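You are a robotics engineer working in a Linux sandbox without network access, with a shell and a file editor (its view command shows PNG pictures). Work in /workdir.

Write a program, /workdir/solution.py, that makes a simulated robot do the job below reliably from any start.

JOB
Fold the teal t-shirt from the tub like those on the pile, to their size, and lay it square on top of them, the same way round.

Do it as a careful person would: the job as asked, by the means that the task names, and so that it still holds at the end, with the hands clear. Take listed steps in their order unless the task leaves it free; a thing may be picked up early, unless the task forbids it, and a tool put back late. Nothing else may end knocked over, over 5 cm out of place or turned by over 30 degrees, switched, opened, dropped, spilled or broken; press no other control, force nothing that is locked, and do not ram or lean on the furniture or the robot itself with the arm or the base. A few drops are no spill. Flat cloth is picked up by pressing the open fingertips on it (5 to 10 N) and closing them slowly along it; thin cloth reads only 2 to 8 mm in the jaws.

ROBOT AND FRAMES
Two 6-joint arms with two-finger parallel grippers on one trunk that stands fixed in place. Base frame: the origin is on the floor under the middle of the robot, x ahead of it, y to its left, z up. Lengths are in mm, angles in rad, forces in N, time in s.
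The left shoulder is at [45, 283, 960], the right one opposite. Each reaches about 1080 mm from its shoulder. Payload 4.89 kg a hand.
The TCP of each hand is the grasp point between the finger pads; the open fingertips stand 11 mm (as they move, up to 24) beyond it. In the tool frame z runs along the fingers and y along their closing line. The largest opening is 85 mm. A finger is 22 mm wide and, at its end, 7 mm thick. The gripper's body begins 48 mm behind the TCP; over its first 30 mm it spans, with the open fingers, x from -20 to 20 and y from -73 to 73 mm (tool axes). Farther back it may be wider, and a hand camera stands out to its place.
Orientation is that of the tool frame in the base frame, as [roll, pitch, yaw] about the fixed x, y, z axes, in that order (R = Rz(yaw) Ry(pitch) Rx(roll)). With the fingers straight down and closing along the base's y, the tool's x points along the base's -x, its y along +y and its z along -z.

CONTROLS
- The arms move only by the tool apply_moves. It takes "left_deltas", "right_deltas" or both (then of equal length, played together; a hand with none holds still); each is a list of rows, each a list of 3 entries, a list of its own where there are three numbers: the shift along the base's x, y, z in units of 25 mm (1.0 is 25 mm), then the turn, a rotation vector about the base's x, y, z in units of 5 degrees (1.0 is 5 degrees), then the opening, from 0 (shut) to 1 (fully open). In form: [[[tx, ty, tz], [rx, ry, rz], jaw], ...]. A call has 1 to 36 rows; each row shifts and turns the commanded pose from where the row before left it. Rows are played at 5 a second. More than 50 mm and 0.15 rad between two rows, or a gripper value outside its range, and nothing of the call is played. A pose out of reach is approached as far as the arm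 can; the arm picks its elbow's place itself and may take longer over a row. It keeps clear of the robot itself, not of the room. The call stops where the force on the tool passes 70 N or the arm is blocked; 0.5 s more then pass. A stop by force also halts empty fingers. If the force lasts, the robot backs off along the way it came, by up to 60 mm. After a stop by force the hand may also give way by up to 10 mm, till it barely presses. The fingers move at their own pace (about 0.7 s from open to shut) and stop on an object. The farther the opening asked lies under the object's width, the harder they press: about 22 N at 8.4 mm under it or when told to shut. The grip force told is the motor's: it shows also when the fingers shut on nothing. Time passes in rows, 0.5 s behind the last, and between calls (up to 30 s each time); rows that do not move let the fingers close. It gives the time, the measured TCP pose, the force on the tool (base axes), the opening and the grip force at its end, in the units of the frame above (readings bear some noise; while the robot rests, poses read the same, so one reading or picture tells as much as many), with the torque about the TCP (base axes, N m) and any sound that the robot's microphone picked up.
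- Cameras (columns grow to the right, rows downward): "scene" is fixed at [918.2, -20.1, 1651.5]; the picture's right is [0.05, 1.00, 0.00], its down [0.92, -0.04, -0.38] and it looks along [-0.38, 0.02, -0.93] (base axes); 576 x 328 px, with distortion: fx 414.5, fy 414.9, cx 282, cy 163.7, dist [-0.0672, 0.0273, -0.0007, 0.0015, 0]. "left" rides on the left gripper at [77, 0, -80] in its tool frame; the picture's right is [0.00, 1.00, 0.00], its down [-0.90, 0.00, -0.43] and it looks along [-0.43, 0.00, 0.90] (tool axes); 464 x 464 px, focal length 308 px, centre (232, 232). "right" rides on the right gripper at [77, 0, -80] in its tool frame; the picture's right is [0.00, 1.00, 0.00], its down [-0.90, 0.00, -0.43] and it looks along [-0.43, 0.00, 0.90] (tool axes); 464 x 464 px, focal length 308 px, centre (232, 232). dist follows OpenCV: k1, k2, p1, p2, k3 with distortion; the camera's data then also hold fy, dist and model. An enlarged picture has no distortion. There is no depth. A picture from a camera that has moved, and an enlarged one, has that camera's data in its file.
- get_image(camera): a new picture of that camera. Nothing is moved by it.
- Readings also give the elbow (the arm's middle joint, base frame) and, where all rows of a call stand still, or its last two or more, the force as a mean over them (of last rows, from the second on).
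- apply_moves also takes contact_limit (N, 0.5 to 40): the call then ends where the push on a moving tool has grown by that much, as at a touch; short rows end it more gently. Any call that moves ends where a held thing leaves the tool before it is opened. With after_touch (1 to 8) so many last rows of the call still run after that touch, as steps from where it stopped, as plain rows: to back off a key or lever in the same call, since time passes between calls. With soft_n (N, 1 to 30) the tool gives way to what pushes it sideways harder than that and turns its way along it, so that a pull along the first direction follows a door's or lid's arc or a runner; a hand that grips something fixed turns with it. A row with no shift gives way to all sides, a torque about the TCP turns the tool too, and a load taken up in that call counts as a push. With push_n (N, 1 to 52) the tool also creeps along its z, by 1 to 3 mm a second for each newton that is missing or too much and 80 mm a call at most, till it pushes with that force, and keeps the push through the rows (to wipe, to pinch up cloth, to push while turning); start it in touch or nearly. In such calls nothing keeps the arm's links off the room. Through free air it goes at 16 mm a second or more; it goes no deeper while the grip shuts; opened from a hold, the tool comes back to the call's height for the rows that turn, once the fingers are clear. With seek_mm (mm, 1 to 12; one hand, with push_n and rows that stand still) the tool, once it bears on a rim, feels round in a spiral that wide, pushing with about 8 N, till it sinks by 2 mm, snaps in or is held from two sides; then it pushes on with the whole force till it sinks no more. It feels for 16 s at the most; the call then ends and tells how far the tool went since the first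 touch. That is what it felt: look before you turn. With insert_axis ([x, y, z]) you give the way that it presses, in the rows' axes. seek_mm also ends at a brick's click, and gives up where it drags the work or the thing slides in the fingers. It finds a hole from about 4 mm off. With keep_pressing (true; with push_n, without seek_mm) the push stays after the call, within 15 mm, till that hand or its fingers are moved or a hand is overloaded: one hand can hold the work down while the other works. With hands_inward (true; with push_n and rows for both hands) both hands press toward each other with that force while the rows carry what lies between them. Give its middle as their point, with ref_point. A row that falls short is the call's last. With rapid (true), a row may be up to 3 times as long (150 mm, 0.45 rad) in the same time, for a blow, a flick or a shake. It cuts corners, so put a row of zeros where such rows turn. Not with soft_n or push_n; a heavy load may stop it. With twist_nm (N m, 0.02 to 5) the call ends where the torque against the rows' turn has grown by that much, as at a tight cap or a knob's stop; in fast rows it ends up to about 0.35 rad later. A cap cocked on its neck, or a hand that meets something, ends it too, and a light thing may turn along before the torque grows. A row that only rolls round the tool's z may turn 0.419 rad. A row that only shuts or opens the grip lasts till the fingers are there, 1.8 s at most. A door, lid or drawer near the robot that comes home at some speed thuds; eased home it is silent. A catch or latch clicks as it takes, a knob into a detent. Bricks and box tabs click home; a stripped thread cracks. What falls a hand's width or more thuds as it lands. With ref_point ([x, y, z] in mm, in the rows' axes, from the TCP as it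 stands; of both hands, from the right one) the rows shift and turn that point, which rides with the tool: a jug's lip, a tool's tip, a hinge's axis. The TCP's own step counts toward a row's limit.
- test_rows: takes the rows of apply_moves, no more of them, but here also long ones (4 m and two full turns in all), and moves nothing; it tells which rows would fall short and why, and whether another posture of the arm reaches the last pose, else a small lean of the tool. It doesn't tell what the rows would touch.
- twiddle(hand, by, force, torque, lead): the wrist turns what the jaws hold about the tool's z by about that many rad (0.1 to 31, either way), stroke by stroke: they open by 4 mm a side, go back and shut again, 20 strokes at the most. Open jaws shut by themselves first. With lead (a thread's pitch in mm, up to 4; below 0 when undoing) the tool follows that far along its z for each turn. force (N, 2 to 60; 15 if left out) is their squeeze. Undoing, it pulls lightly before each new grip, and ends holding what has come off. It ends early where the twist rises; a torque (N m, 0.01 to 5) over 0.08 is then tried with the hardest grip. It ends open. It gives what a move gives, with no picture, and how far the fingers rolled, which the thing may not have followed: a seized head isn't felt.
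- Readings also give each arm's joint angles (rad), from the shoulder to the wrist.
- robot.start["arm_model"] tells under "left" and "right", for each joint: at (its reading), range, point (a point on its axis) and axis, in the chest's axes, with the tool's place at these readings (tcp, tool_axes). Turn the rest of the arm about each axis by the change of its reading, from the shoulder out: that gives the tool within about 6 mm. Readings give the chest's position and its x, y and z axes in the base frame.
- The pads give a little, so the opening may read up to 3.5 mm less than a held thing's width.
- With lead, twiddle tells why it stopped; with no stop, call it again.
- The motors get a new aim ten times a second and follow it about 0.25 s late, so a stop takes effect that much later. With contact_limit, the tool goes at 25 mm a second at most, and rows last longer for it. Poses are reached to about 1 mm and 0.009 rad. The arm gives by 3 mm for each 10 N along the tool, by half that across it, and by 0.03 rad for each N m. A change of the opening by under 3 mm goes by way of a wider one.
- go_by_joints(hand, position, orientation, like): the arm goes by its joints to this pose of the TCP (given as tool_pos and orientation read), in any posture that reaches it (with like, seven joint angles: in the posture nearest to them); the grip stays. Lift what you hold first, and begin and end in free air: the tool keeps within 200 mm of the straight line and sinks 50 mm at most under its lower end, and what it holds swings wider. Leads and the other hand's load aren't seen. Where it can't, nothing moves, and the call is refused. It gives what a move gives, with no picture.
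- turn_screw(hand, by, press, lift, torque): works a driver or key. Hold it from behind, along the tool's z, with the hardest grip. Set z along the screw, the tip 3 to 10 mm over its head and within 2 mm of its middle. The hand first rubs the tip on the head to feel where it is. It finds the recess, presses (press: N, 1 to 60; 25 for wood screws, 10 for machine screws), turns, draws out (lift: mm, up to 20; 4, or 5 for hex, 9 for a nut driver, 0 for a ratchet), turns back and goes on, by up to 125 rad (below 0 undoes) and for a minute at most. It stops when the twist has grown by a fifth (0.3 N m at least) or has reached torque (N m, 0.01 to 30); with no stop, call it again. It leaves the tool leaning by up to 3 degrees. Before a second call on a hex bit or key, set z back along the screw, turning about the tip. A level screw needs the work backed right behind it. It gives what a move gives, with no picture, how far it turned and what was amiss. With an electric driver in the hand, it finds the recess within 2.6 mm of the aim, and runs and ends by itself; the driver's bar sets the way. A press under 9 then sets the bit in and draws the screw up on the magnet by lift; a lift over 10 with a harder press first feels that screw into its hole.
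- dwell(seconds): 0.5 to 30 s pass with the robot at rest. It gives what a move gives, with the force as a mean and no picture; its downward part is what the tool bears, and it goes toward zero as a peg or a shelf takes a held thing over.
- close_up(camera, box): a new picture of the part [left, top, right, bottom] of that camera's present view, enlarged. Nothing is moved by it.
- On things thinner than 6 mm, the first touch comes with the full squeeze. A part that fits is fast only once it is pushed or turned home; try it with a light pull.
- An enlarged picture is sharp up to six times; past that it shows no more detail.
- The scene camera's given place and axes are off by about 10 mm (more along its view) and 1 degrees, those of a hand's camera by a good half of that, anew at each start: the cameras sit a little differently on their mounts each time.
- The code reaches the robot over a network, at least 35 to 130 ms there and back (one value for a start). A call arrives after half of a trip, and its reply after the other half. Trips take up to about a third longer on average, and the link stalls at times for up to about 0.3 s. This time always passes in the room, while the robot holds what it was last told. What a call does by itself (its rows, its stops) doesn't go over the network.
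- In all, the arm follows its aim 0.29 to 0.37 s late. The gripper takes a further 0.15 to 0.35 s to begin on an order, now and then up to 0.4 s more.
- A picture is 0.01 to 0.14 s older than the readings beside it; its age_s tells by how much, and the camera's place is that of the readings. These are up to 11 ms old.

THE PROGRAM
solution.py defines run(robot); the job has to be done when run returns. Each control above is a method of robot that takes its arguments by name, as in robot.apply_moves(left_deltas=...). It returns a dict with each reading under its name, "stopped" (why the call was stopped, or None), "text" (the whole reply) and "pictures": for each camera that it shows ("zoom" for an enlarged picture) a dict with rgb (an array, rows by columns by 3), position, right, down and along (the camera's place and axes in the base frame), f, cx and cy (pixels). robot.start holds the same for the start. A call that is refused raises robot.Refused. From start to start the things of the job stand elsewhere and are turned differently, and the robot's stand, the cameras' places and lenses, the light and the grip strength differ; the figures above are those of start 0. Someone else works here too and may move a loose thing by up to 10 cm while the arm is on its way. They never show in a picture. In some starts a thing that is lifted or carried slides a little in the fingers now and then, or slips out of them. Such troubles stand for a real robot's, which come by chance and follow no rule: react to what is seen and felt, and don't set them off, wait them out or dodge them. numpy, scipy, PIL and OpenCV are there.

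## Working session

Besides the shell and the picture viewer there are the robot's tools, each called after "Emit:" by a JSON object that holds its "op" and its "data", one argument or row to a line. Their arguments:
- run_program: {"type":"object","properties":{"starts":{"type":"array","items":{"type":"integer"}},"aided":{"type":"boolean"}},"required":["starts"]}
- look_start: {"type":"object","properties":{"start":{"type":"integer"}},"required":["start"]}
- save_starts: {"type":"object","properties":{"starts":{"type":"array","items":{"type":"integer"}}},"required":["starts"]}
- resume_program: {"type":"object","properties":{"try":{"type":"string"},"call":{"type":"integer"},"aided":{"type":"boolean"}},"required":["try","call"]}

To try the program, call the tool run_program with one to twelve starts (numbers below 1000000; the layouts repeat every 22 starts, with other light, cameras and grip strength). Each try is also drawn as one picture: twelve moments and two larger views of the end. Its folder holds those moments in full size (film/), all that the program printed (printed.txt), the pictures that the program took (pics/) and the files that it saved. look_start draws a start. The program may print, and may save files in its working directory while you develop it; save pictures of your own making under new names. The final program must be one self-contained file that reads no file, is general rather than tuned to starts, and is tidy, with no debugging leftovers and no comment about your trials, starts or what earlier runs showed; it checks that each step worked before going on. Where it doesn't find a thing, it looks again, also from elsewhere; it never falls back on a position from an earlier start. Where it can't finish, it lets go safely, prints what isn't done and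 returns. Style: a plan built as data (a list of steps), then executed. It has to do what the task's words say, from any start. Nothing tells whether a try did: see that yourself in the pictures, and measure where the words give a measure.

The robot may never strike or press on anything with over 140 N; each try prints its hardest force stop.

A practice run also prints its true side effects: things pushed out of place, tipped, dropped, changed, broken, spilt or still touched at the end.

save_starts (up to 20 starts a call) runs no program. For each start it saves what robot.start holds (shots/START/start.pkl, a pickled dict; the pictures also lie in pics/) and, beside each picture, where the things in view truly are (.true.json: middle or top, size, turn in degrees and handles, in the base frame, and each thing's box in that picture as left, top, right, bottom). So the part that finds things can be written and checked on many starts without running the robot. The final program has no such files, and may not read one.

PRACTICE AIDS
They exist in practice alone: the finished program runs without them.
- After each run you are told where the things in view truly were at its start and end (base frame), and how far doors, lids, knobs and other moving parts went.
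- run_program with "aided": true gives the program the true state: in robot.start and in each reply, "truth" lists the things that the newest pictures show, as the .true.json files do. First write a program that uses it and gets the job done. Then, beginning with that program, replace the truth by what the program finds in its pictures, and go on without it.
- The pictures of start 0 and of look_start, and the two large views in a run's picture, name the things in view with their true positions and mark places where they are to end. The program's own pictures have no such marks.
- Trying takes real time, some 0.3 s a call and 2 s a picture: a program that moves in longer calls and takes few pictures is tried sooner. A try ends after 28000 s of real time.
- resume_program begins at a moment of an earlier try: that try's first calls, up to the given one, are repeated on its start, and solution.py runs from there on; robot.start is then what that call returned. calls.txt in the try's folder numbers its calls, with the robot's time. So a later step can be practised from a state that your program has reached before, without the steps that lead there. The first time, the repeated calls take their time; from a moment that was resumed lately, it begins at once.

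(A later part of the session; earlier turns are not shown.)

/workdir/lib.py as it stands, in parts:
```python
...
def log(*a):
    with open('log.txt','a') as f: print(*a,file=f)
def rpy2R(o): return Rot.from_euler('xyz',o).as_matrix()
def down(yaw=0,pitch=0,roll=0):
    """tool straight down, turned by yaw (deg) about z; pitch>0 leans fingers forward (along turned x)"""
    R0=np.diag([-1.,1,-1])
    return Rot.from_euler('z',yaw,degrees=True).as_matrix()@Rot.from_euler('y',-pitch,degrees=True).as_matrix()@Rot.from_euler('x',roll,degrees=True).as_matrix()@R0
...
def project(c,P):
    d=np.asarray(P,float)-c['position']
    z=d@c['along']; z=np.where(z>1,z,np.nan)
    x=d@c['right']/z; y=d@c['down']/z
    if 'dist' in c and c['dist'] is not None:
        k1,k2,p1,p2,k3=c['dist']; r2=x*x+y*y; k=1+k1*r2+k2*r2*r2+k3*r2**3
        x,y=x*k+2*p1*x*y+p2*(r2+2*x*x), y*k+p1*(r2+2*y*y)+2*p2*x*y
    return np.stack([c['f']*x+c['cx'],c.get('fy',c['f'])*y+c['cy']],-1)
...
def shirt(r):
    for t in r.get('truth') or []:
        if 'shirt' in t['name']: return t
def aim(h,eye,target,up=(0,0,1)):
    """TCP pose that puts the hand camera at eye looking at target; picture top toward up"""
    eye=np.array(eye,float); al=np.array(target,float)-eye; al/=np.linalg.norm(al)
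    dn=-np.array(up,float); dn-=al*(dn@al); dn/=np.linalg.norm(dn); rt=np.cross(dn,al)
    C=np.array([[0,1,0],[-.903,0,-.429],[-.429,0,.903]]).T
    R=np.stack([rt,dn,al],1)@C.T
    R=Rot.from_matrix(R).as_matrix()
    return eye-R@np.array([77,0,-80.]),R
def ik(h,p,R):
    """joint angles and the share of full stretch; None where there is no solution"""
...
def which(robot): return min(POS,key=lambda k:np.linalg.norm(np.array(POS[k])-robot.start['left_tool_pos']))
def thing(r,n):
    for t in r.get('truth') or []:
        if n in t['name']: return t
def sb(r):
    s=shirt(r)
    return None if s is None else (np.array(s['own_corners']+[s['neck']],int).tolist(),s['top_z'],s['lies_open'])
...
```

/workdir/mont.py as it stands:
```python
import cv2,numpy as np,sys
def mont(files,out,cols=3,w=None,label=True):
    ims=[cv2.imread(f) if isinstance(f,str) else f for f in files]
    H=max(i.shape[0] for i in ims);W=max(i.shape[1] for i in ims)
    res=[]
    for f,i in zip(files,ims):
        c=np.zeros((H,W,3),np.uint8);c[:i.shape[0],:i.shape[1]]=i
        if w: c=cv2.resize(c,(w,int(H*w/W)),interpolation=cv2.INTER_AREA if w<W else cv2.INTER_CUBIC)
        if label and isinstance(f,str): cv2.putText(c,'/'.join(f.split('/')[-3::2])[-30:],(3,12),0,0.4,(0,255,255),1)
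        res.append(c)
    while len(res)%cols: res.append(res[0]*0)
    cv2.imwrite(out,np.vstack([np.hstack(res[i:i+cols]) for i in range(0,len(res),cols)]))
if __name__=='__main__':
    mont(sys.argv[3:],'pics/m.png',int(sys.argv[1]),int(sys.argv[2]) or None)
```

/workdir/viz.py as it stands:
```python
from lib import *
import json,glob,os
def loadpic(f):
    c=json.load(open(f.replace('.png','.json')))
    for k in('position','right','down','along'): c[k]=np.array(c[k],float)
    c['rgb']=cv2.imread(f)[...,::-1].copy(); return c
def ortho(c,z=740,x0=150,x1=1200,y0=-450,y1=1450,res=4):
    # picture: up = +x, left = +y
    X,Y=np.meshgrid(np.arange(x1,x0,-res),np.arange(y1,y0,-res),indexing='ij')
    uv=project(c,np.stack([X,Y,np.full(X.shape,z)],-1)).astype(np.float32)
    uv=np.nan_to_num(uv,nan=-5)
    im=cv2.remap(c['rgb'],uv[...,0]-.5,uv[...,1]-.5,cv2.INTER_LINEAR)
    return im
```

View /workdir/pics/m.png

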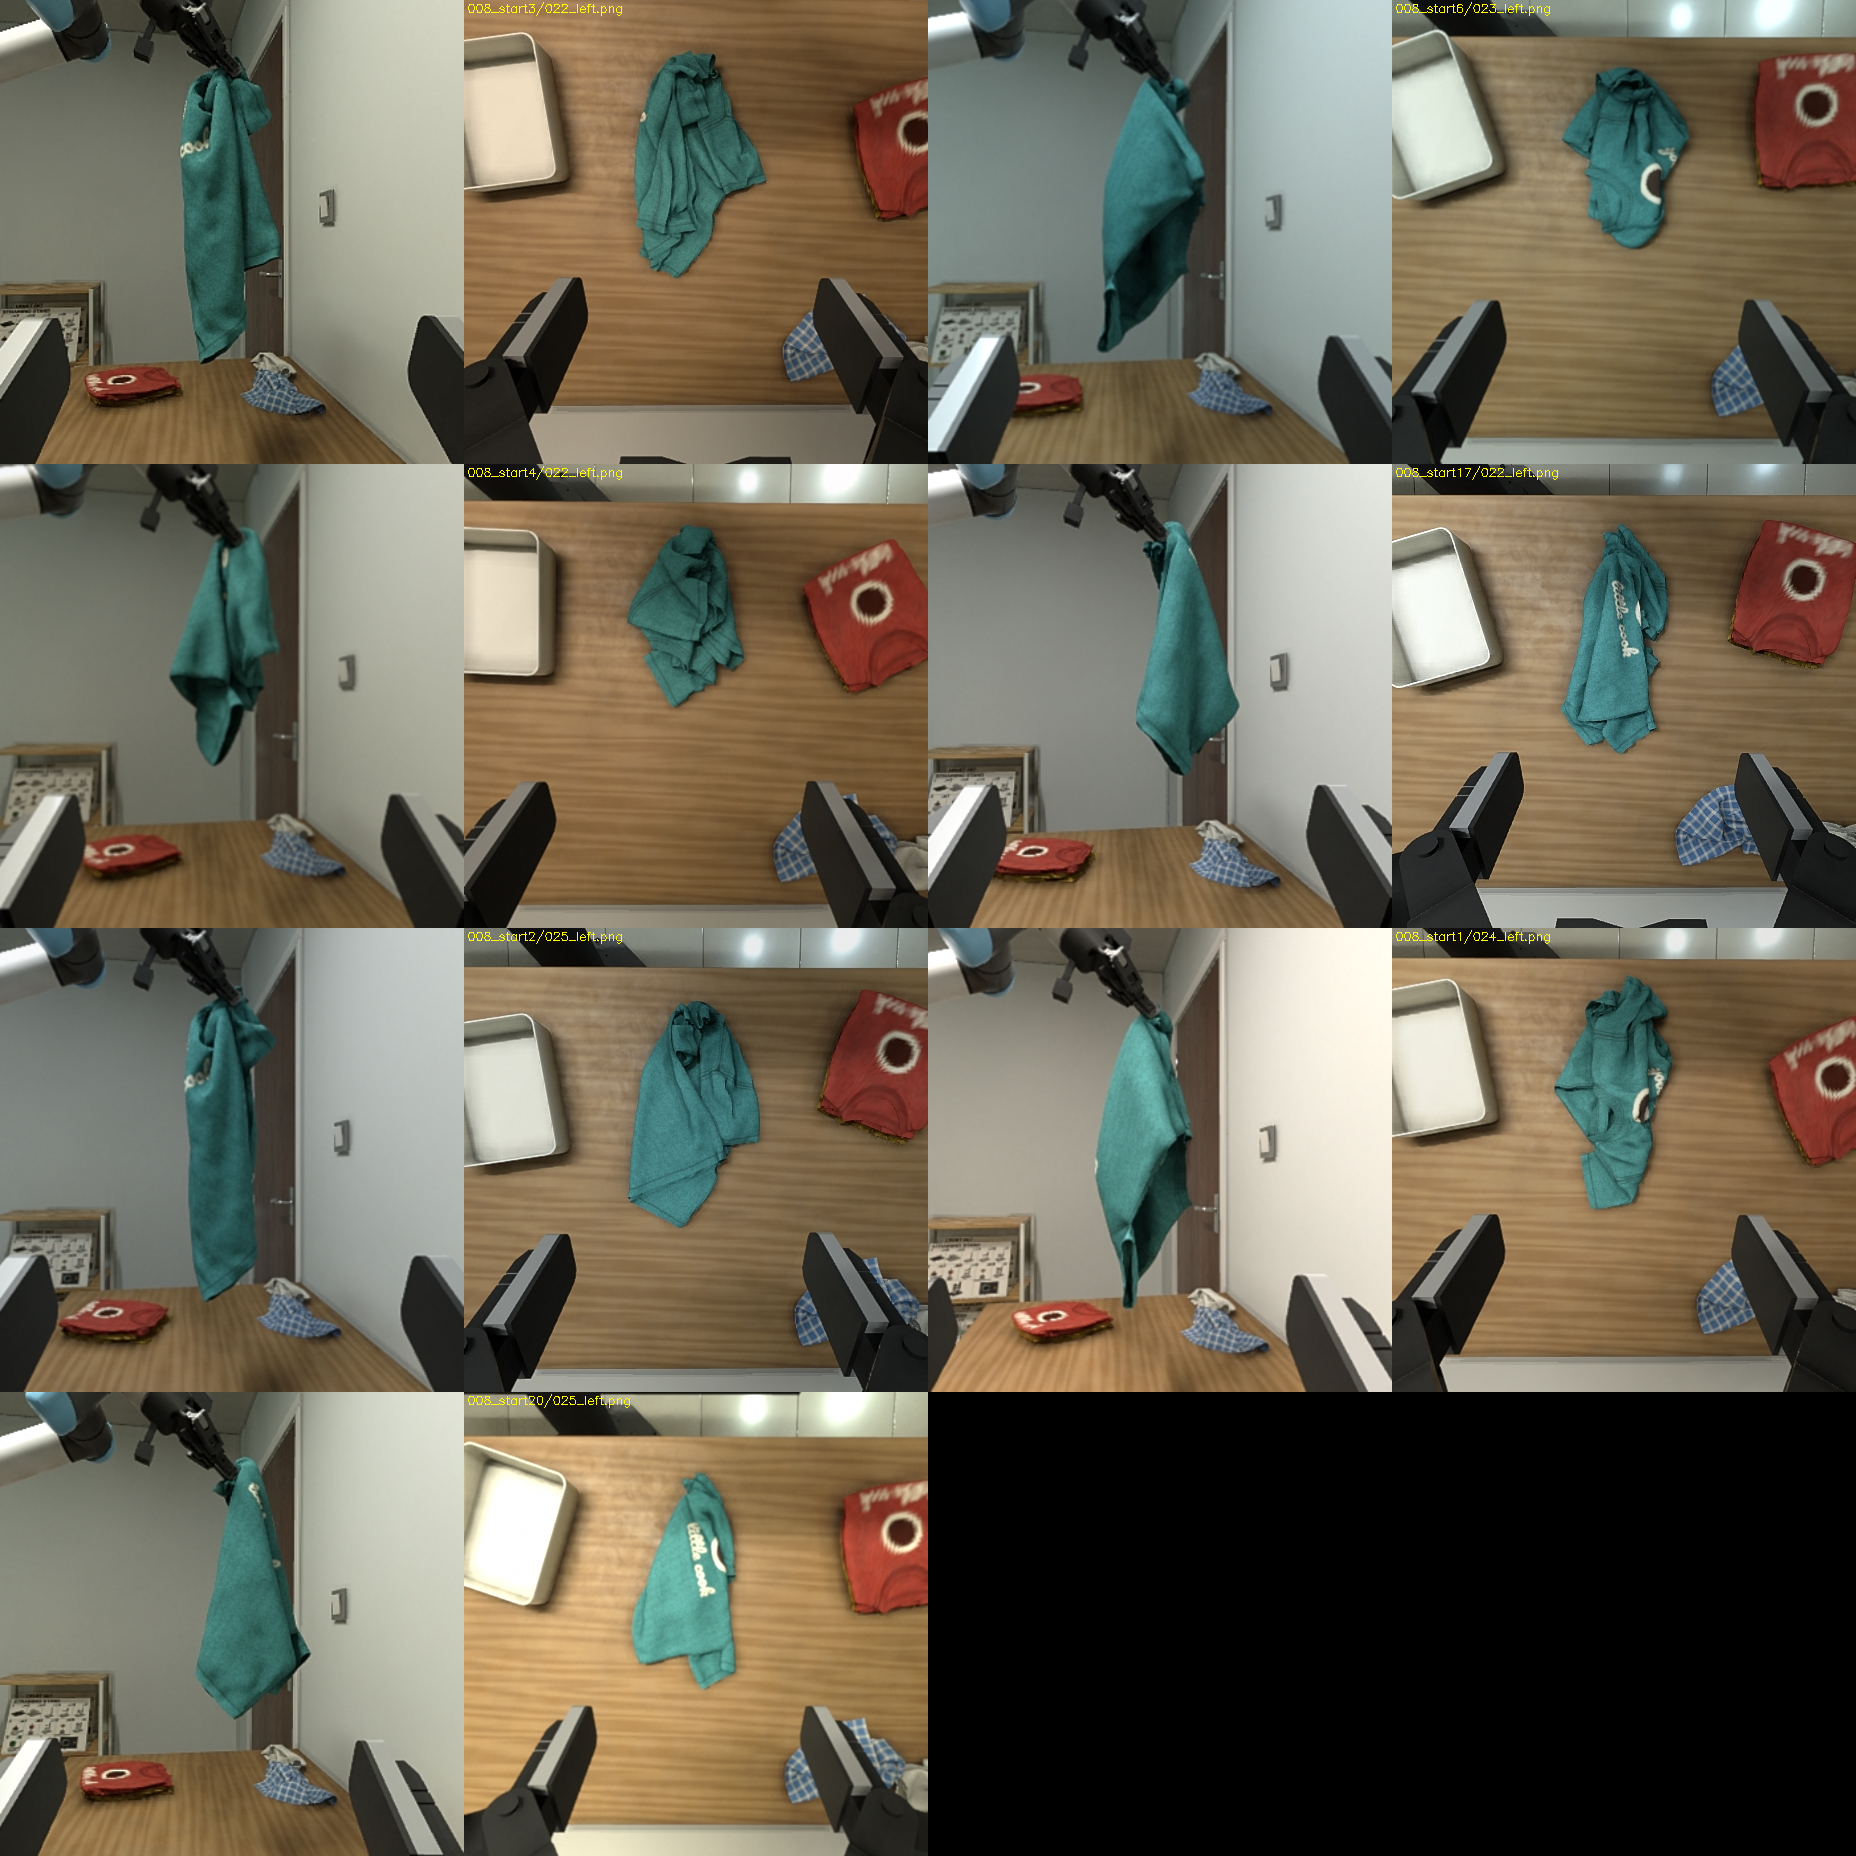

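View /workdir/pics/m2.png

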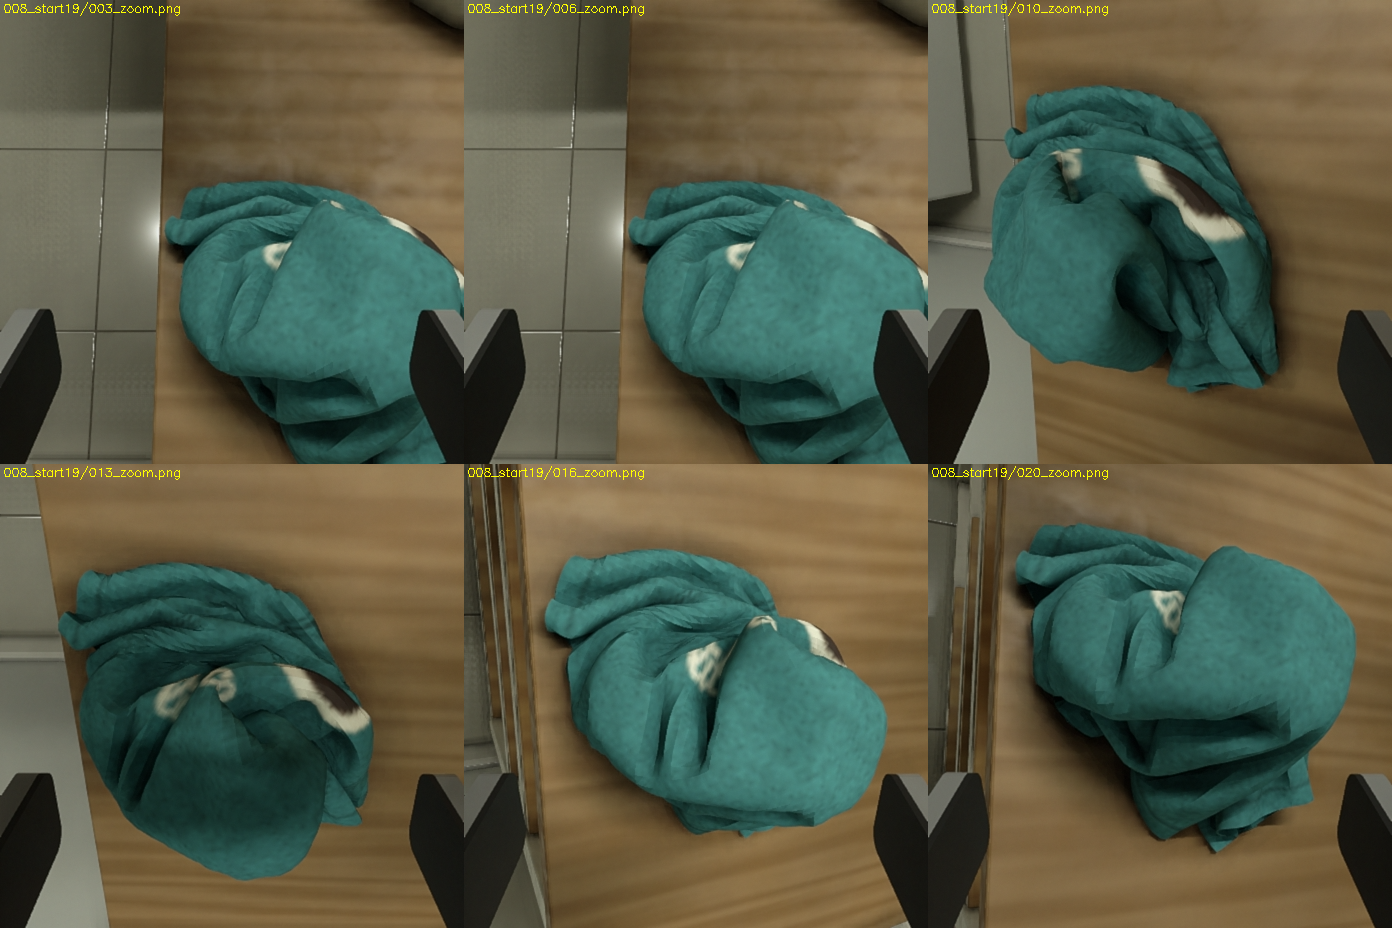

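```bash
cd /workdir; cat > lib2.py <<'EOF'
from scipy.spatial.transform import Slerp
T0=time.time()
HANDS=('left','right')
def unit(v): v=np.asarray(v,float); return v/np.linalg.norm(v)
def azv(a): return np.array([np.cos(np.radians(a)),np.sin(np.radians(a)),0.])
UP=np.array([0,0,1.])
class Bot:
    def __init__(s,robot):
        s.r=robot; s.last=robot.start
        s.jaw={h:(1.0 if robot.start[h+'_width']>70 else 0.0) for h in HANDS}
        s.n=0
    def pos(s,h): return np.array(s.last[h+'_tool_pos'],float)
    def rot(s,h): return rpy2R(s.last[h+'_orientation'])
    def width(s,h): return s.last[h+'_width']
    def call(s,rows,**kw):
        s.last=r=s.r.apply_moves(**{h+'_deltas':v for h,v in rows.items()},**kw); s.n+=1
        for h,v in rows.items(): s.jaw[h]=v[-1][2]
        extra=[l for l in r['text'].split('\n')[1:] if ': [' not in l and '_width' not in l and 'grasp_f' not in l]
        log(f"#{s.n} t={r['t']} real={time.time()-T0:.0f} n={len(v)}",*[f"{h[0]}={np.round(r[h+'_tool_pos']).astype(int).tolist()} F={r[h+'_force']} w={r[h+'_width']} g={r[h+'_grasp_force']}" for h in rows],r['stopped'] or '',*extra,sb(r) or '')
        return r
    def move(s,step=48,rest=0,kw={},**paths):
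        """paths: hand -> list of (p,R,jaw) waypoints (None keeps); the hands pass their waypoints together"""
        paths={h:(v if isinstance(v,list) else [v]) for h,v in paths.items()}
        K=max(len(v) for v in paths.values()); W={}
        for h,v in paths.items():
            w=[(s.pos(h),s.rot(h),s.jaw[h])]
            for k in range(K):
                t=(tuple(v[k])+(None,)*3)[:3] if k<len(v) else (None,)*3
                w.append(tuple(w[-1][i] if t[i] is None else (np.array(t[i],float) if i<2 else t[i]) for i in range(3)))
            W[h]=w
        turn=0.145*max(1,step/48)
        cost=[max(1e-3,max(max(np.linalg.norm(w[k+1][0]-w[k][0])/step,Rot.from_matrix(w[k+1][1]@w[k][1].T).magnitude()/turn) for w in W.values())) for k in range(K)]
        cum=np.r_[0,np.cumsum(cost)]
        n=int(np.ceil(cum[-1]+1.7)); sp=np.minimum(1,np.minimum((np.arange(n)+1)/2,(n-np.arange(n))**1.5/5)); 
        while sp.sum()<cum[-1]: n+=1; sp=np.minimum(1,np.minimum((np.arange(n)+1)/2,(n-np.arange(n))**1.5/5))
        ts=np.clip(np.r_[0,np.cumsum(sp)]/sp.sum()*cum[-1],0,cum[-1])
        rows={}
        for h,w in W.items():
            P=np.stack([np.interp(ts,cum,[x[0][i] for x in w]) for i in range(3)],1)
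            Q=Slerp(cum,Rot.from_matrix([x[1] for x in w]))(ts)
            J=[w[min(K,max(1,np.searchsorted(cum,t)))][2] for t in ts[1:]]
            rows[h]=[[((P[i+1]-P[i])/25).tolist(),((Q[i+1]*Q[i].inv()).as_rotvec(degrees=True)/5).tolist(),float(J[i])] for i in range(n)]+[Z+[float(w[-1][2])]]*rest
            worst=max((ik(h,P[i],Q[i].as_matrix()) or (0,9))[1] for i in range(n+1))
            if worst>0.99: log('REACH',h,worst)
        kw=dict(kw)
        if step>50: kw['rapid']=True
        for i in range(0,n+rest,36):
            r=s.call({h:v[i:i+36] for h,v in rows.items()},**kw)
            if r['stopped']: break
        e={h:round(float(np.linalg.norm(s.pos(h)-W[h][-1][0])),1) for h in W}
        if max(e.values())>3: log('   err',e)
        return r
    def grip(s,n=4,**j): return s.call({h:[Z+[float(v)]]*n for h,v in j.items()})
    def look(s,cam):
        s.n+=1; return s.r.get_image(camera=cam)['pictures'][cam]
    def zoom(s,cam,box):
        s.n+=1; return s.r.close_up(camera=cam,box=[int(x) for x in box])['pictures']['zoom']
def teal(rgb):
    f=cv2.GaussianBlur(rgb.astype(np.float32),(0,0),0.8)+3
    r,g,b=f[...,0],f[...,1],f[...,2]
    return (r<0.68*g)&(b>0.72*g)&(b<1.17*g)&(g>22)
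BASE={'left':np.array([60,420,960.]),'right':np.array([60,-420,960.])}
def radial(h,p):
    d=np.array(p[:2])-BASE[h][:2]; a=np.degrees(np.arctan2(d[1],d[0])); return a
def carve(views,axis,ztop):
    g=np.arange(-160,161,4.); zs=np.arange(ztop-760,ztop-120,4.)
    P=np.stack(np.meshgrid(axis[0]+g,axis[1]+g,zs,indexing='ij'),-1); ok=np.ones(P.shape[:3],bool)
    for c in views:
        m=cv2.dilate(teal(c['rgb']).astype(np.uint8),np.ones((3,3)))
        uv=np.nan_to_num(project(c,P),nan=-1).astype(int); ins=(uv>=0).all(-1)&(uv[...,0]<m.shape[1])&(uv[...,1]<m.shape[0])
        ok&=ins&(m[uv[...,1].clip(0,m.shape[0]-1),uv[...,0].clip(0,m.shape[1]-1)]>0)
    from scipy import ndimage
    lab,n=ndimage.label(ok)
    if n==0: return None
    return P[lab==np.argmax(np.bincount(lab.ravel())[1:])+1]
def eye_pose(eye,target): return aim('',eye,target,up=(0,0,-1))
def press_pinch(b,h,xy,R,j=0.5,zt=740,force=7):
    p=np.array([xy[0],xy[1],zt+0.])
    b.move(**{h:[(p-R[:,2]*130,R,j),(p-R[:,2]*34,R,j)]})
    rows=[Z+[j]]*3+[Z+[float(x)] for x in np.linspace(j,0,6)[1:]]+[Z+[0]]*1
    return b.call({h:rows},push_n=force)
EOF
cat > e2.py <<'EOF'
def run(robot):
    b=Bot(robot); k=which(robot); log(k,time.ctime())
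    sh=shirt(robot.start); c=np.array(sh['centre']); tub=np.array(thing(robot.start,'tub')['centre'])
    if tub[1]>300:
        yaw=thing(robot.start,'tub')['yaw']; g=tub+azv(yaw+90)*92
        b.move(left=[((g[0],g[1],900),down(yaw),.5),((g[0],g[1],790),)]);b.look('left')
        b.grip(left=0)
        b.move(step=30,left=[(b.pos('left')+[0,280,0],),(b.pos('left')+[400,280,0],)]); b.look('left'); b.look('scene'); log(b.last['truth'])
        b.move(step=30,left=[((g[0],g[1]+280,790),),((g[0],g[1],790),)]); b.look('scene'); log(b.last['truth'])
        b.grip(left=.5); b.move(left=((g[0],g[1],1000),)); return
    yc=tub[1]+330
    S=np.array([600,max(100,tub[1]+100),1560.])
    AZ={'left':radial('left',S)-30,'right':radial('right',S)+25}
    def viewpose(h,da,z,d=380): return eye_pose([*(S-azv(AZ[h]+da)*d)[:2],z],[S[0],S[1],z+40])
    b.move(step=100,left=[((c[0],c[1],960),down(0),.7)],right=viewpose('right',-25,1150))
    b.move(left=((c[0],c[1],sh['top_z']-35),))
    b.grip(left=0)
    b.move(left=[((c[0]-30,c[1]+30,1150),down(0,15)),(S,down(AZ['left'],65))],rest=3)
    holder,free='left','right'
    for rep in range(2):
        sg=1 if free=='right' else -1
        v=[b.look(free)]
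        b.move(step=100,**{free:viewpose(free,20*sg,1150 if rep==0 else 1020)})
        v.append(b.look(free))
        V=carve(v,S,S[2]); z0=V[:,2].min(); tip=V[(V[:,2]<z0+35)].mean(0); tip[2]=z0+24
        log('tip',tip.round(),'len',b.pos(holder)[2]-tip[2])
        d=azv(AZ[free]); R=down(AZ[free],90)
        b.move(step=100,**{free:(tip-d*110,R,1)}); b.look(free)
        b.move(**{free:(tip+d*8,)}); b.look(free)
        b.grip(**{free:0}); b.look(free)
        L=np.linalg.norm(b.pos(holder)-b.pos(free))
        if rep==0:
            b.move(**{free:[(tip-d*130+[0,0,120],down(AZ[free],70)),(S-d*150-[0,0,120],down(AZ[free],45))],holder:[(S-azv(AZ[holder])*60-[0,0,40],),(S-azv(AZ[holder])*150-[0,0,120],down(AZ[holder],45))]})
            b.grip(**{holder:1})
            b.move(**{holder:[(S-azv(AZ[holder])*280-[0,0,120],),viewpose(holder,25,1020)],free:[(S-d*80-[0,0,60],),(S,down(AZ[free],60))]},rest=3)
            holder,free=free,holder
    log('diag',L)
    yr=yc-50-L/2; yl=yr+L-10
    RR,RL=down(70,35),down(-70,35)
    b.move(left=[(b.pos('left')+[0,150,60],down(-60,70)),((480,yl,1200),RL)],right=[(b.pos('right')+[0,-50,-100],),((480,yr,1200),RR)],rest=2)
    for cam in ('left','right','scene'): b.look(cam)
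    b.move(left=[((480,yl,1060),),((760,yl,850),),((830,yl,780),down(-50,35))],right=[((480,yr,1060),),((760,yr,850),),((830,yr,780),RR)])
    b.grip(left=.6)
    b.move(step=100,left=[((780,yl+50,900),),((600,yc,1250),down(0,-20),1)]); b.look('left'); b.look('right')
    sh=shirt(b.last); F=np.array(sh['own_corners']); 
    i=2+np.argmax(np.linalg.norm(F[2:]-b.pos('right'),axis=1)); s2=F[i]; d=unit((np.array(sh['neck'])-s2)*[1,1,0]); yaw=np.degrees(np.arctan2(d[1],d[0]))
    log('S2',s2,yaw)
    press_pinch(b,'left',s2+d*15,down(yaw))
    span=420
    b.move(left=[(b.pos('left')+[0,0,150],),((420,yc+span/2,1270),down(-70,25))],right=[(b.pos('right')+[-50,0,150],),((420,yc-span/2,1270),down(70,25))],rest=2)
    b.look('scene')
    b.move(step=12,left=(b.pos('left')+[0,70,0],),right=(b.pos('right')-[0,70,0],),kw=dict(contact_limit=3))
    for cam in ('left','right','scene'): b.look(cam)
    yl,yr=b.pos('left')[1]-5,b.pos('right')[1]+5
    b.move(left=[((350,yl,1130),),((740,yl,840),),((830,yl,780),down(-50,25))],right=[((350,yr,1130),),((740,yr,840),),((830,yr,780),)])
    b.grip(left=.6,right=.6)
    b.move(step=100,left=[((800,yl+50,900),),((620,yc,1280),down(0,-20),1)],right=[((800,yr-50,900),),((550,yr-250,1100),)]); b.look('left');b.zoom('left',[82,60,382,360]); b.look('scene')
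EOF
cat > mk.sh <<'EOF'
#!/bin/bash
cat lib.py lib2.py $1 > solution.py
EOF
./mk.sh e2.py
cat > fake.py <<'EOF'
"""kinematics-only stand-in for the robot, to catch slips of the pen before a real try"""
import pickle,json,numpy as np,sys
from scipy.spatial.transform import Rotation as Rot
class Fake:
    class Refused(Exception): pass
    def __init__(s,k):
        s.start=pickle.load(open(f'shots/{k}/start.pkl','rb')); s.start['truth']=json.load(open(f'shots/{k}/pics/000_scene.true.json'))['things']
        s.st=dict(s.start); s.st['text']='t'
    def apply_moves(s,**kw):
        for h in('left','right'):
            rows=kw.get(h+'_deltas')
            if rows is None: continue
            assert 1<=len(rows)<=36
            p=np.array(s.st[h+'_tool_pos'],float);R=Rot.from_euler('xyz',s.st[h+'_orientation']);m=3 if kw.get('rapid') else 1
            for d,w,j in rows:
                assert np.linalg.norm(d)*25<=50*m and np.radians(np.linalg.norm(w)*5)<=.15*m and 0<=j<=1,(d,w,j)
                p+=np.array(d)*25;R=Rot.from_rotvec(np.array(w)*5,degrees=True)*R
            s.st[h+'_tool_pos']=p.tolist();s.st[h+'_orientation']=R.as_euler('xyz').tolist();s.st[h+'_width']=max(4,j*85);n=len(rows)
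        s.st['t']=round(s.st['t']+n*.2+.6,1); return dict(s.st)
    def get_image(s,camera): return {'pictures':s.start['pictures']}
    def close_up(s,camera,box): return {'pictures':{'zoom':s.start['pictures'][camera]}}
EOF
python3 - <<'EOF'
import os,numpy as np,solution as S
from fake import Fake
for k in [1,19,12]:
    if os.path.exists('log.txt'): os.remove('log.txt')
    it=iter([350,570])
    S.carve=lambda v,a,z:np.array([[a[0],a[1],z-next(it)]])
    S.run(Fake(k)); os.system("grep -B0 -A1 REACH log.txt|cut -c1-100; tail -1 log.txt|cut -c1-100")
from viz import *
from mont import mont
import glob
ims=[]
for s in [3,6,4,17,2,1,20]:
    c=loadpic(sorted(glob.glob(f'runs/008_start{s}/pics/*_right.png'))[1]); r=c['rgb'][...,::-1].copy(); r[S.teal(c['rgb'])]=(0,0,255); ims.append(r)
mont(ims,'pics/m.png',4,300)
EOF
```

```text
REACH left 9
REACH right 1.038217707303952
#16 t=23.4 real=0 n=16 l=[354, 321, 1066] F=[0.5, 0.3, 0.4] w=85.0 g=0.1 r=[600, 189, 1560] F=[0.1, 
REACH left 9
#18 t=25.0 real=0 n=5 l=[519, 456, 1066] F=[0.5, 0.3, 0.4] w=85.0 g=0.1  ([[745, -59, 742], [747, 28
--
REACH right 1.038217707303952
#26 t=33.0 real=0 n=15 l=[480, 632, 1200] F=[0.5, 0.3, 0.4] w=4 g=0.1 r=[480, 96, 1200] F=[0.1, 0.4,
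#45 t=62.0 real=0 n=9 l=[620, 419, 1280] F=[0.5, 0.3, 0.4] w=85.0 g=0.1 r=[550, -106, 1100] F=[0.1, 
REACH left 1.022245769874597
#1 t=2.0 real=0 n=7 l=[737, -187, 960] F=[-0.2, -1.3, 0.6] w=59.49999999999999 g=0.1 r=[399, -94, 11
REACH left 1.022245769874597
#2 t=3.6 real=0 n=5 l=[737, -187, 834] F=[-0.2, -1.3, 0.6] w=59.49999999999999 g=0.1  ([[734, -270, 
--
REACH left 0.9986157619452899
#4 t=10.0 real=0 n=22 l=[600, 100, 1560] F=[-0.2, -1.3, 0.6] w=4 g=0.1  ([[734, -270, 741], [711, -1
--
REACH left 9
#16 t=23.6 real=0 n=16 l=[373, 263, 1066] F=[-0.2, -1.3, 0.6] w=85.0 g=0.1 r=[600, 100, 1560] F=[0.6
REACH left 9
#18 t=25.2 real=0 n=5 l=[555, 375, 1066] F=[-0.2, -1.3, 0.6] w=85.0 g=0.1  ([[734, -270, 741], [711,
--
REACH left 0.9978143973175512
#37 t=52.2 real=0 n=25 l=[420, 467, 1270] F=[-0.2, -1.3, 0.6] w=4 g=0.1 r=[420, 47, 1270] F=[0.6, 0.
#45 t=62.4 real=0 n=9 l=[620, 257, 1280] F=[-0.2, -1.3, 0.6] w=85.0 g=0.1 r=[550, -268, 1100] F=[0.6
#10 t=18.2 real=0 n=7 l=[486, 493, 1000] F=[0.1, 0.8, -0.6] w=42.5 g=0.0  ([[693, 228, 741], [677, 3/workdir/solution.py:156: UserWarning: Gimbal lock detected. Setting third angle to zero since it is not possible to uniquely determine all angles.
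  r=s.call({h:v[i:i+36] for h,v in rows.items()},**kw)
/workdir/solution.py:161: UserWarning: Gimbal lock detected. Setting third angle to zero since it is not possible to uniquely determine all angles.
  def grip(s,n=4,**j): return s.call({h:[Z+[float(v)]]*n for h,v in j.items()})
```

View /workdir/pics/m.png

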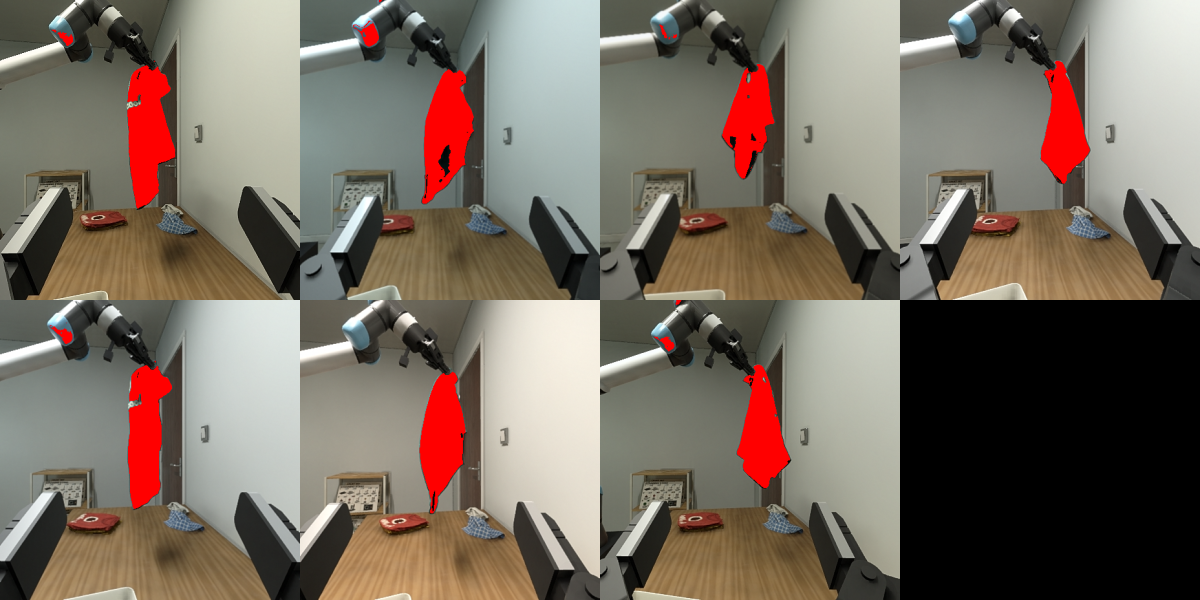

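```bash
cd /workdir; python3 - <<'EOF'
s=open('lib2.py').read()
s=s.replace("""    f=cv2.GaussianBlur(rgb.astype(np.float32),(0,0),0.8)+3""","""    f=cv2.GaussianBlur(rgb.astype(np.float32),(0,0),0.8)+1""").replace("(r<0.68*g)&(b>0.72*g)&(b<1.17*g)&(g>22)","(r<0.68*g)&(b>0.72*g)&(b<1.2*g)&(g-r>6)")
s=s.replace("""            worst=max((ik(h,P[i],Q[i].as_matrix()) or (0,9))[1] for i in range(n+1))
            if worst>0.99: log('REACH',h,worst)""","""            bad=[i for i in range(1,n+1) if not ok(h,P[i],Q[i].as_matrix())]
            if bad: log('REACH',h,bad,P[bad[0]].round(),ik(h,P[bad[0]],Q[bad[0]].as_matrix()))""")
s+='''
def ok(h,p,R,full=0.988):
    s=ik(h,p,R)
    if s is None: return False
    q,st=s
    return st<full and q[3]<2.65 and -1.1<q[4]<4.7 and .4<q[5]<2.74 and abs(q[6])<2.95 and -1.3<q[1]<1.9
'''
open('lib2.py','w').write(s)
s=open('e2.py').read()
s=s.replace("S=np.array([600,max(100,tub[1]+100),1560.])","S=np.array([760,max(0,tub[1]),1540.])")
s=s.replace("AZ={'left':radial('left',S)-30,'right':radial('right',S)+25}","AZ={'left':radial('left',S)-15,'right':radial('right',S)+15}")
s=s.replace("d=380","d=330").replace("viewpose('right',-25,1150)","viewpose('right',-35,1150)").replace("viewpose(free,20*sg,","viewpose(free,10*sg,").replace("viewpose(holder,25,1020)","viewpose(holder,35,1020)")
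s=s.replace("R=down(AZ[free],90)","R=down(AZ[free],80)").replace("(c[0],c[1],960),down(0),.7","(c[0],c[1],960),down(-30,15),.7").replace("down(0,15)),(S","down(-30,30)),(S")
s=s.replace("RR,RL=down(70,35),down(-70,35)","RR,RL=down(60,25),down(-60,25)").replace("(480,yl,1200)","(520,yl,1200)").replace("(480,yr,1200)","(520,yr,1200)").replace("(480,yl,1060)","(520,yl,1060)").replace("(480,yr,1060)","(520,yr,1060)").replace("(760,y","(780,y").replace("(830,y","(840,y")
s=s.replace("down(-70,25)","down(-60,15)").replace("down(70,25)","down(60,25)")
open('e2.py','w').write(s)
EOF
./mk.sh e2.py; python3 - <<'EOF'
import os,numpy as np,solution as S
np.set_printoptions(precision=2,suppress=True,linewidth=200)
from fake import Fake
for k in [1,19,3,12]:
    if os.path.exists('log.txt'): os.remove('log.txt')
    it=iter([350,570])
    S.carve=lambda v,a,z:np.array([[a[0],a[1],z-next(it)]])
    print(k);S.run(Fake(k)); os.system("grep -B0 -A1 REACH log.txt|cut -c1-200; tail -1 log.txt|cut -c1-100")
EOF
```

```text
REACH right [3, 4, 5, 6, 7, 8, 9, 10, 11, 12, 13] [ 705.   20. 1473.] (array([ 0.3 ,  0.62,  0.  ,  0.17,  1.49,  1.17, -0.44]), np.float64(0.9961970148792995))
#16 t=22.8 real=0 n=16 l=[531, 110, 1068] F=[0.5, 0.3, 0.4] w=85.0 g=0.1 r=[760, 89, 1540] F=[0.1, 0.4, 0.0] w=4 g=0.1  ([[745, -59, 742], [747, 28, 741], [875, 20, 741], [687, -21, 742], [855, 87, 74
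--
REACH right [1, 2] [ 760.   82. 1526.] (array([ 0.33,  0.77,  0.  ,  0.  ,  1.75,  1.1 , -0.3 ]), np.float64(1.0350495959902826))
#26 t=33.0 real=0 n=18 l=[520, 632, 1200] F=[0.5, 0.3, 0.4] w=4 g=0.1 r=[520, 96, 1200] F=[0.1, 0.4, 0.0] w=4 g=0.1  ([[745, -59, 742], [747, 28, 741], [875, 20, 741], [687, -21, 742], [855, 87, 742]]
#45 t=61.8 real=0 n=9 l=[620, 419, 1280] F=[0.5, 0.3, 0.4] w=85.0 g=0.1 r=[550, -106, 1100] F=[0.1, 
REACH right [8, 9, 10, 11, 12, 13] [ 735.  -26. 1513.] (array([ 0.21,  0.56,  0.  ,  0.28,  1.68,  1.11, -0.38]), np.float64(0.9900108441394427))
#16 t=23.0 real=0 n=16 l=[534, 44, 1068] F=[-0.2, -1.3, 0.6] w=85.0 g=0.1 r=[760, 0, 1540] F=[0.6, 0.5, 0.7] w=4 g=0.2  ([[734, -270, 741], [711, -185, 741], [835, -156, 741], [667, -250, 742], [796, 
--
REACH right [1] [ 760.   -7. 1526.] (array([ 0.22,  0.62,  0.  ,  0.22,  1.81,  1.08, -0.32]), np.float64(0.9937773711651873))
#26 t=33.0 real=0 n=17 l=[520, 470, 1200] F=[-0.2, -1.3, 0.6] w=4 g=0.1 r=[520, -66, 1200] F=[0.6, 0.5, 0.7] w=4 g=0.2  ([[734, -270, 741], [711, -185, 741], [835, -156, 741], [667, -250, 742], [796, 
--
REACH left [3, 4] [ 677. -239.  884.] (array([0.67, 1.23, 0.  , 0.27, 1.51, 1.57, 1.54]), np.float64(0.9906995315195259))
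#37 t=52.0 real=0 n=25 l=[420, 467, 1270] F=[-0.2, -1.3, 0.6] w=4 g=0.1 r=[420, 47, 1270] F=[0.6, 0.5, 0.7] w=4 g=0.2  ([[734, -270, 741], [711, -185, 741], [835, -156, 741], [667, -250, 742], [796, -
#45 t=62.2 real=0 n=9 l=[620, 257, 1280] F=[-0.2, -1.3, 0.6] w=85.0 g=0.1 r=[550, -268, 1100] F=[0.6
REACH right [7, 8, 9, 10, 11, 12, 13] [ 729.  -17. 1506.] (array([ 0.23,  0.57,  0.  ,  0.25,  1.63,  1.12, -0.39]), np.float64(0.9921086329272656))
#16 t=22.8 real=0 n=16 l=[534, 56, 1068] F=[-0.4, -1.0, 0.5] w=85.0 g=0.0 r=[760, 16, 1540] F=[0.6, 0.0, 0.0] w=4 g=0.0  ([[635, -94, 741], [635, -6, 741], [763, -12, 741], [575, -56, 742], [741, 54, 
--
REACH right [1] [ 760.    9. 1526.] (array([ 0.24,  0.74,  0.  ,  0.  ,  1.71,  1.08, -0.31]), np.float64(1.0003952875222002))
#26 t=33.0 real=0 n=18 l=[520, 559, 1200] F=[-0.4, -1.0, 0.5] w=4 g=0.0 r=[520, 23, 1200] F=[0.6, 0.0, 0.0] w=4 g=0.0  ([[635, -94, 741], [635, -6, 741], [763, -12, 741], [575, -56, 742], [741, 54, 74
#45 t=61.4 real=0 n=9 l=[620, 346, 1280] F=[-0.4, -1.0, 0.5] w=85.0 g=0.0 r=[550, -179, 1100] F=[0.6
#10 t=18.2 real=0 n=7 l=[486, 493, 1000] F=[0.1, 0.8, -0.6] w=42.5 g=0.0  ([[693, 228, 741], [677, 3
1
19
3
12
```

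```bash
cd /workdir; python3 - <<'EOF'
s=open('e2.py').read()
s=s.replace("S=np.array([760,max(0,tub[1]),1540.])","S=np.array([700,max(0,tub[1]),1520.])").replace("(S,down(AZ[free],60))","(S,down(AZ[free],70))").replace("(S-d*80-[0,0,60],)","(S-d*80-[0,0,60],down(AZ[free],60))").replace("R=down(AZ[free],80)","R=down(AZ[free],80 if rep==0 else 70)")
open('e2.py','w').write(s)
EOF
./mk.sh e2.py; python3 - <<'EOF'
import os,numpy as np,solution as S
np.set_printoptions(precision=2,suppress=True,linewidth=200)
from fake import Fake
for k in [1,19,3,17]:
    if os.path.exists('log.txt'): os.remove('log.txt')
    it=iter([350,570])
    S.carve=lambda v,a,z:np.array([[a[0],a[1],z-next(it)]])
    S.run(Fake(k)); os.system("grep -B0 -A1 REACH log.txt|cut -c1-160; tail -1 log.txt|cut -c1-100")
EOF
```

```text
REACH left [5] [ 560.  271. 1068.] (array([-0.47, -0.04,  0.  ,  2.44,  2.9 ,  0.37, -1.03]), np.float64(0.3458483187939629))
#18 t=24.4 real=0 n=5 l=[560, 271, 1068] F=[0.5, 0.3, 0.4] w=85.0 g=0.1  ([[745, -59, 742], [747, 28, 741], [875, 20, 741], [687, -21, 742], [855, 87, 742]], 86
#45 t=61.6 real=0 n=9 l=[620, 419, 1280] F=[0.5, 0.3, 0.4] w=85.0 g=0.1 r=[550, -106, 1100] F=[0.1, 
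REACH left [3, 4] [ 677. -239.  884.] (array([0.67, 1.23, 0.  , 0.27, 1.51, 1.57, 1.54]), np.float64(0.9906995315195259))
#37 t=51.6 real=0 n=25 l=[420, 467, 1270] F=[-0.2, -1.3, 0.6] w=4 g=0.1 r=[420, 47, 1270] F=[0.6, 0.5, 0.7] w=4 g=0.2  ([[734, -270, 741], [711, -185, 741], [83
#45 t=61.8 real=0 n=9 l=[620, 257, 1280] F=[-0.2, -1.3, 0.6] w=85.0 g=0.1 r=[550, -268, 1100] F=[0.6
#45 t=61.2 real=0 n=9 l=[620, 346, 1280] F=[-0.4, -1.0, 0.5] w=85.0 g=0.0 r=[550, -179, 1100] F=[0.6
REACH left [4, 5] [ 546.  293. 1068.] (array([-0.54, -0.1 ,  0.  ,  2.51,  2.98,  0.39, -0.97]), np.float64(0.31178014269721943))
#18 t=24.6 real=0 n=5 l=[551, 303, 1068] F=[-1.7, 0.4, 0.5] w=85.0 g=0.1  ([[719, -39, 742], [719, 49, 741], [847, 43, 741], [659, -1, 742], [825, 109, 742]], 8
--
REACH left [4] [ 704.  277. 1036.] (array([-0.35,  0.36,  0.  ,  2.  ,  2.78,  0.39, -1.12]), np.float64(0.5406191743245632))
#26 t=33.0 real=0 n=17 l=[520, 671, 1200] F=[-1.7, 0.4, 0.5] w=4 g=0.1 r=[520, 135, 1200] F=[0.1, 1.0, -0.3] w=4 g=0.1  ([[719, -39, 742], [719, 49, 741], [847,
#45 t=62.0 real=0 n=9 l=[620, 458, 1280] F=[-1.7, 0.4, 0.5] w=85.0 g=0.1 r=[550, -67, 1100] F=[0.1, 
```

```bash
cd /workdir; sed -i "s/radial('left',S)-15/radial('left',S)-2/; s/down(-60,70)/down(-40,55)/" e2.py; ./mk.sh e2.py; python3 - <<'EOF'
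import os,numpy as np,solution as S
np.set_printoptions(precision=2,suppress=True,linewidth=200)
from fake import Fake
for k in [1,2,3,17]:
    if os.path.exists('log.txt'): os.remove('log.txt')
    it=iter([350,570])
    S.carve=lambda v,a,z:np.array([[a[0],a[1],z-next(it)]])
    S.run(Fake(k)); os.system("grep -B0 -A1 REACH log.txt|cut -c1-160")
EOF
rm log.txt
```

```text
(no output)
```

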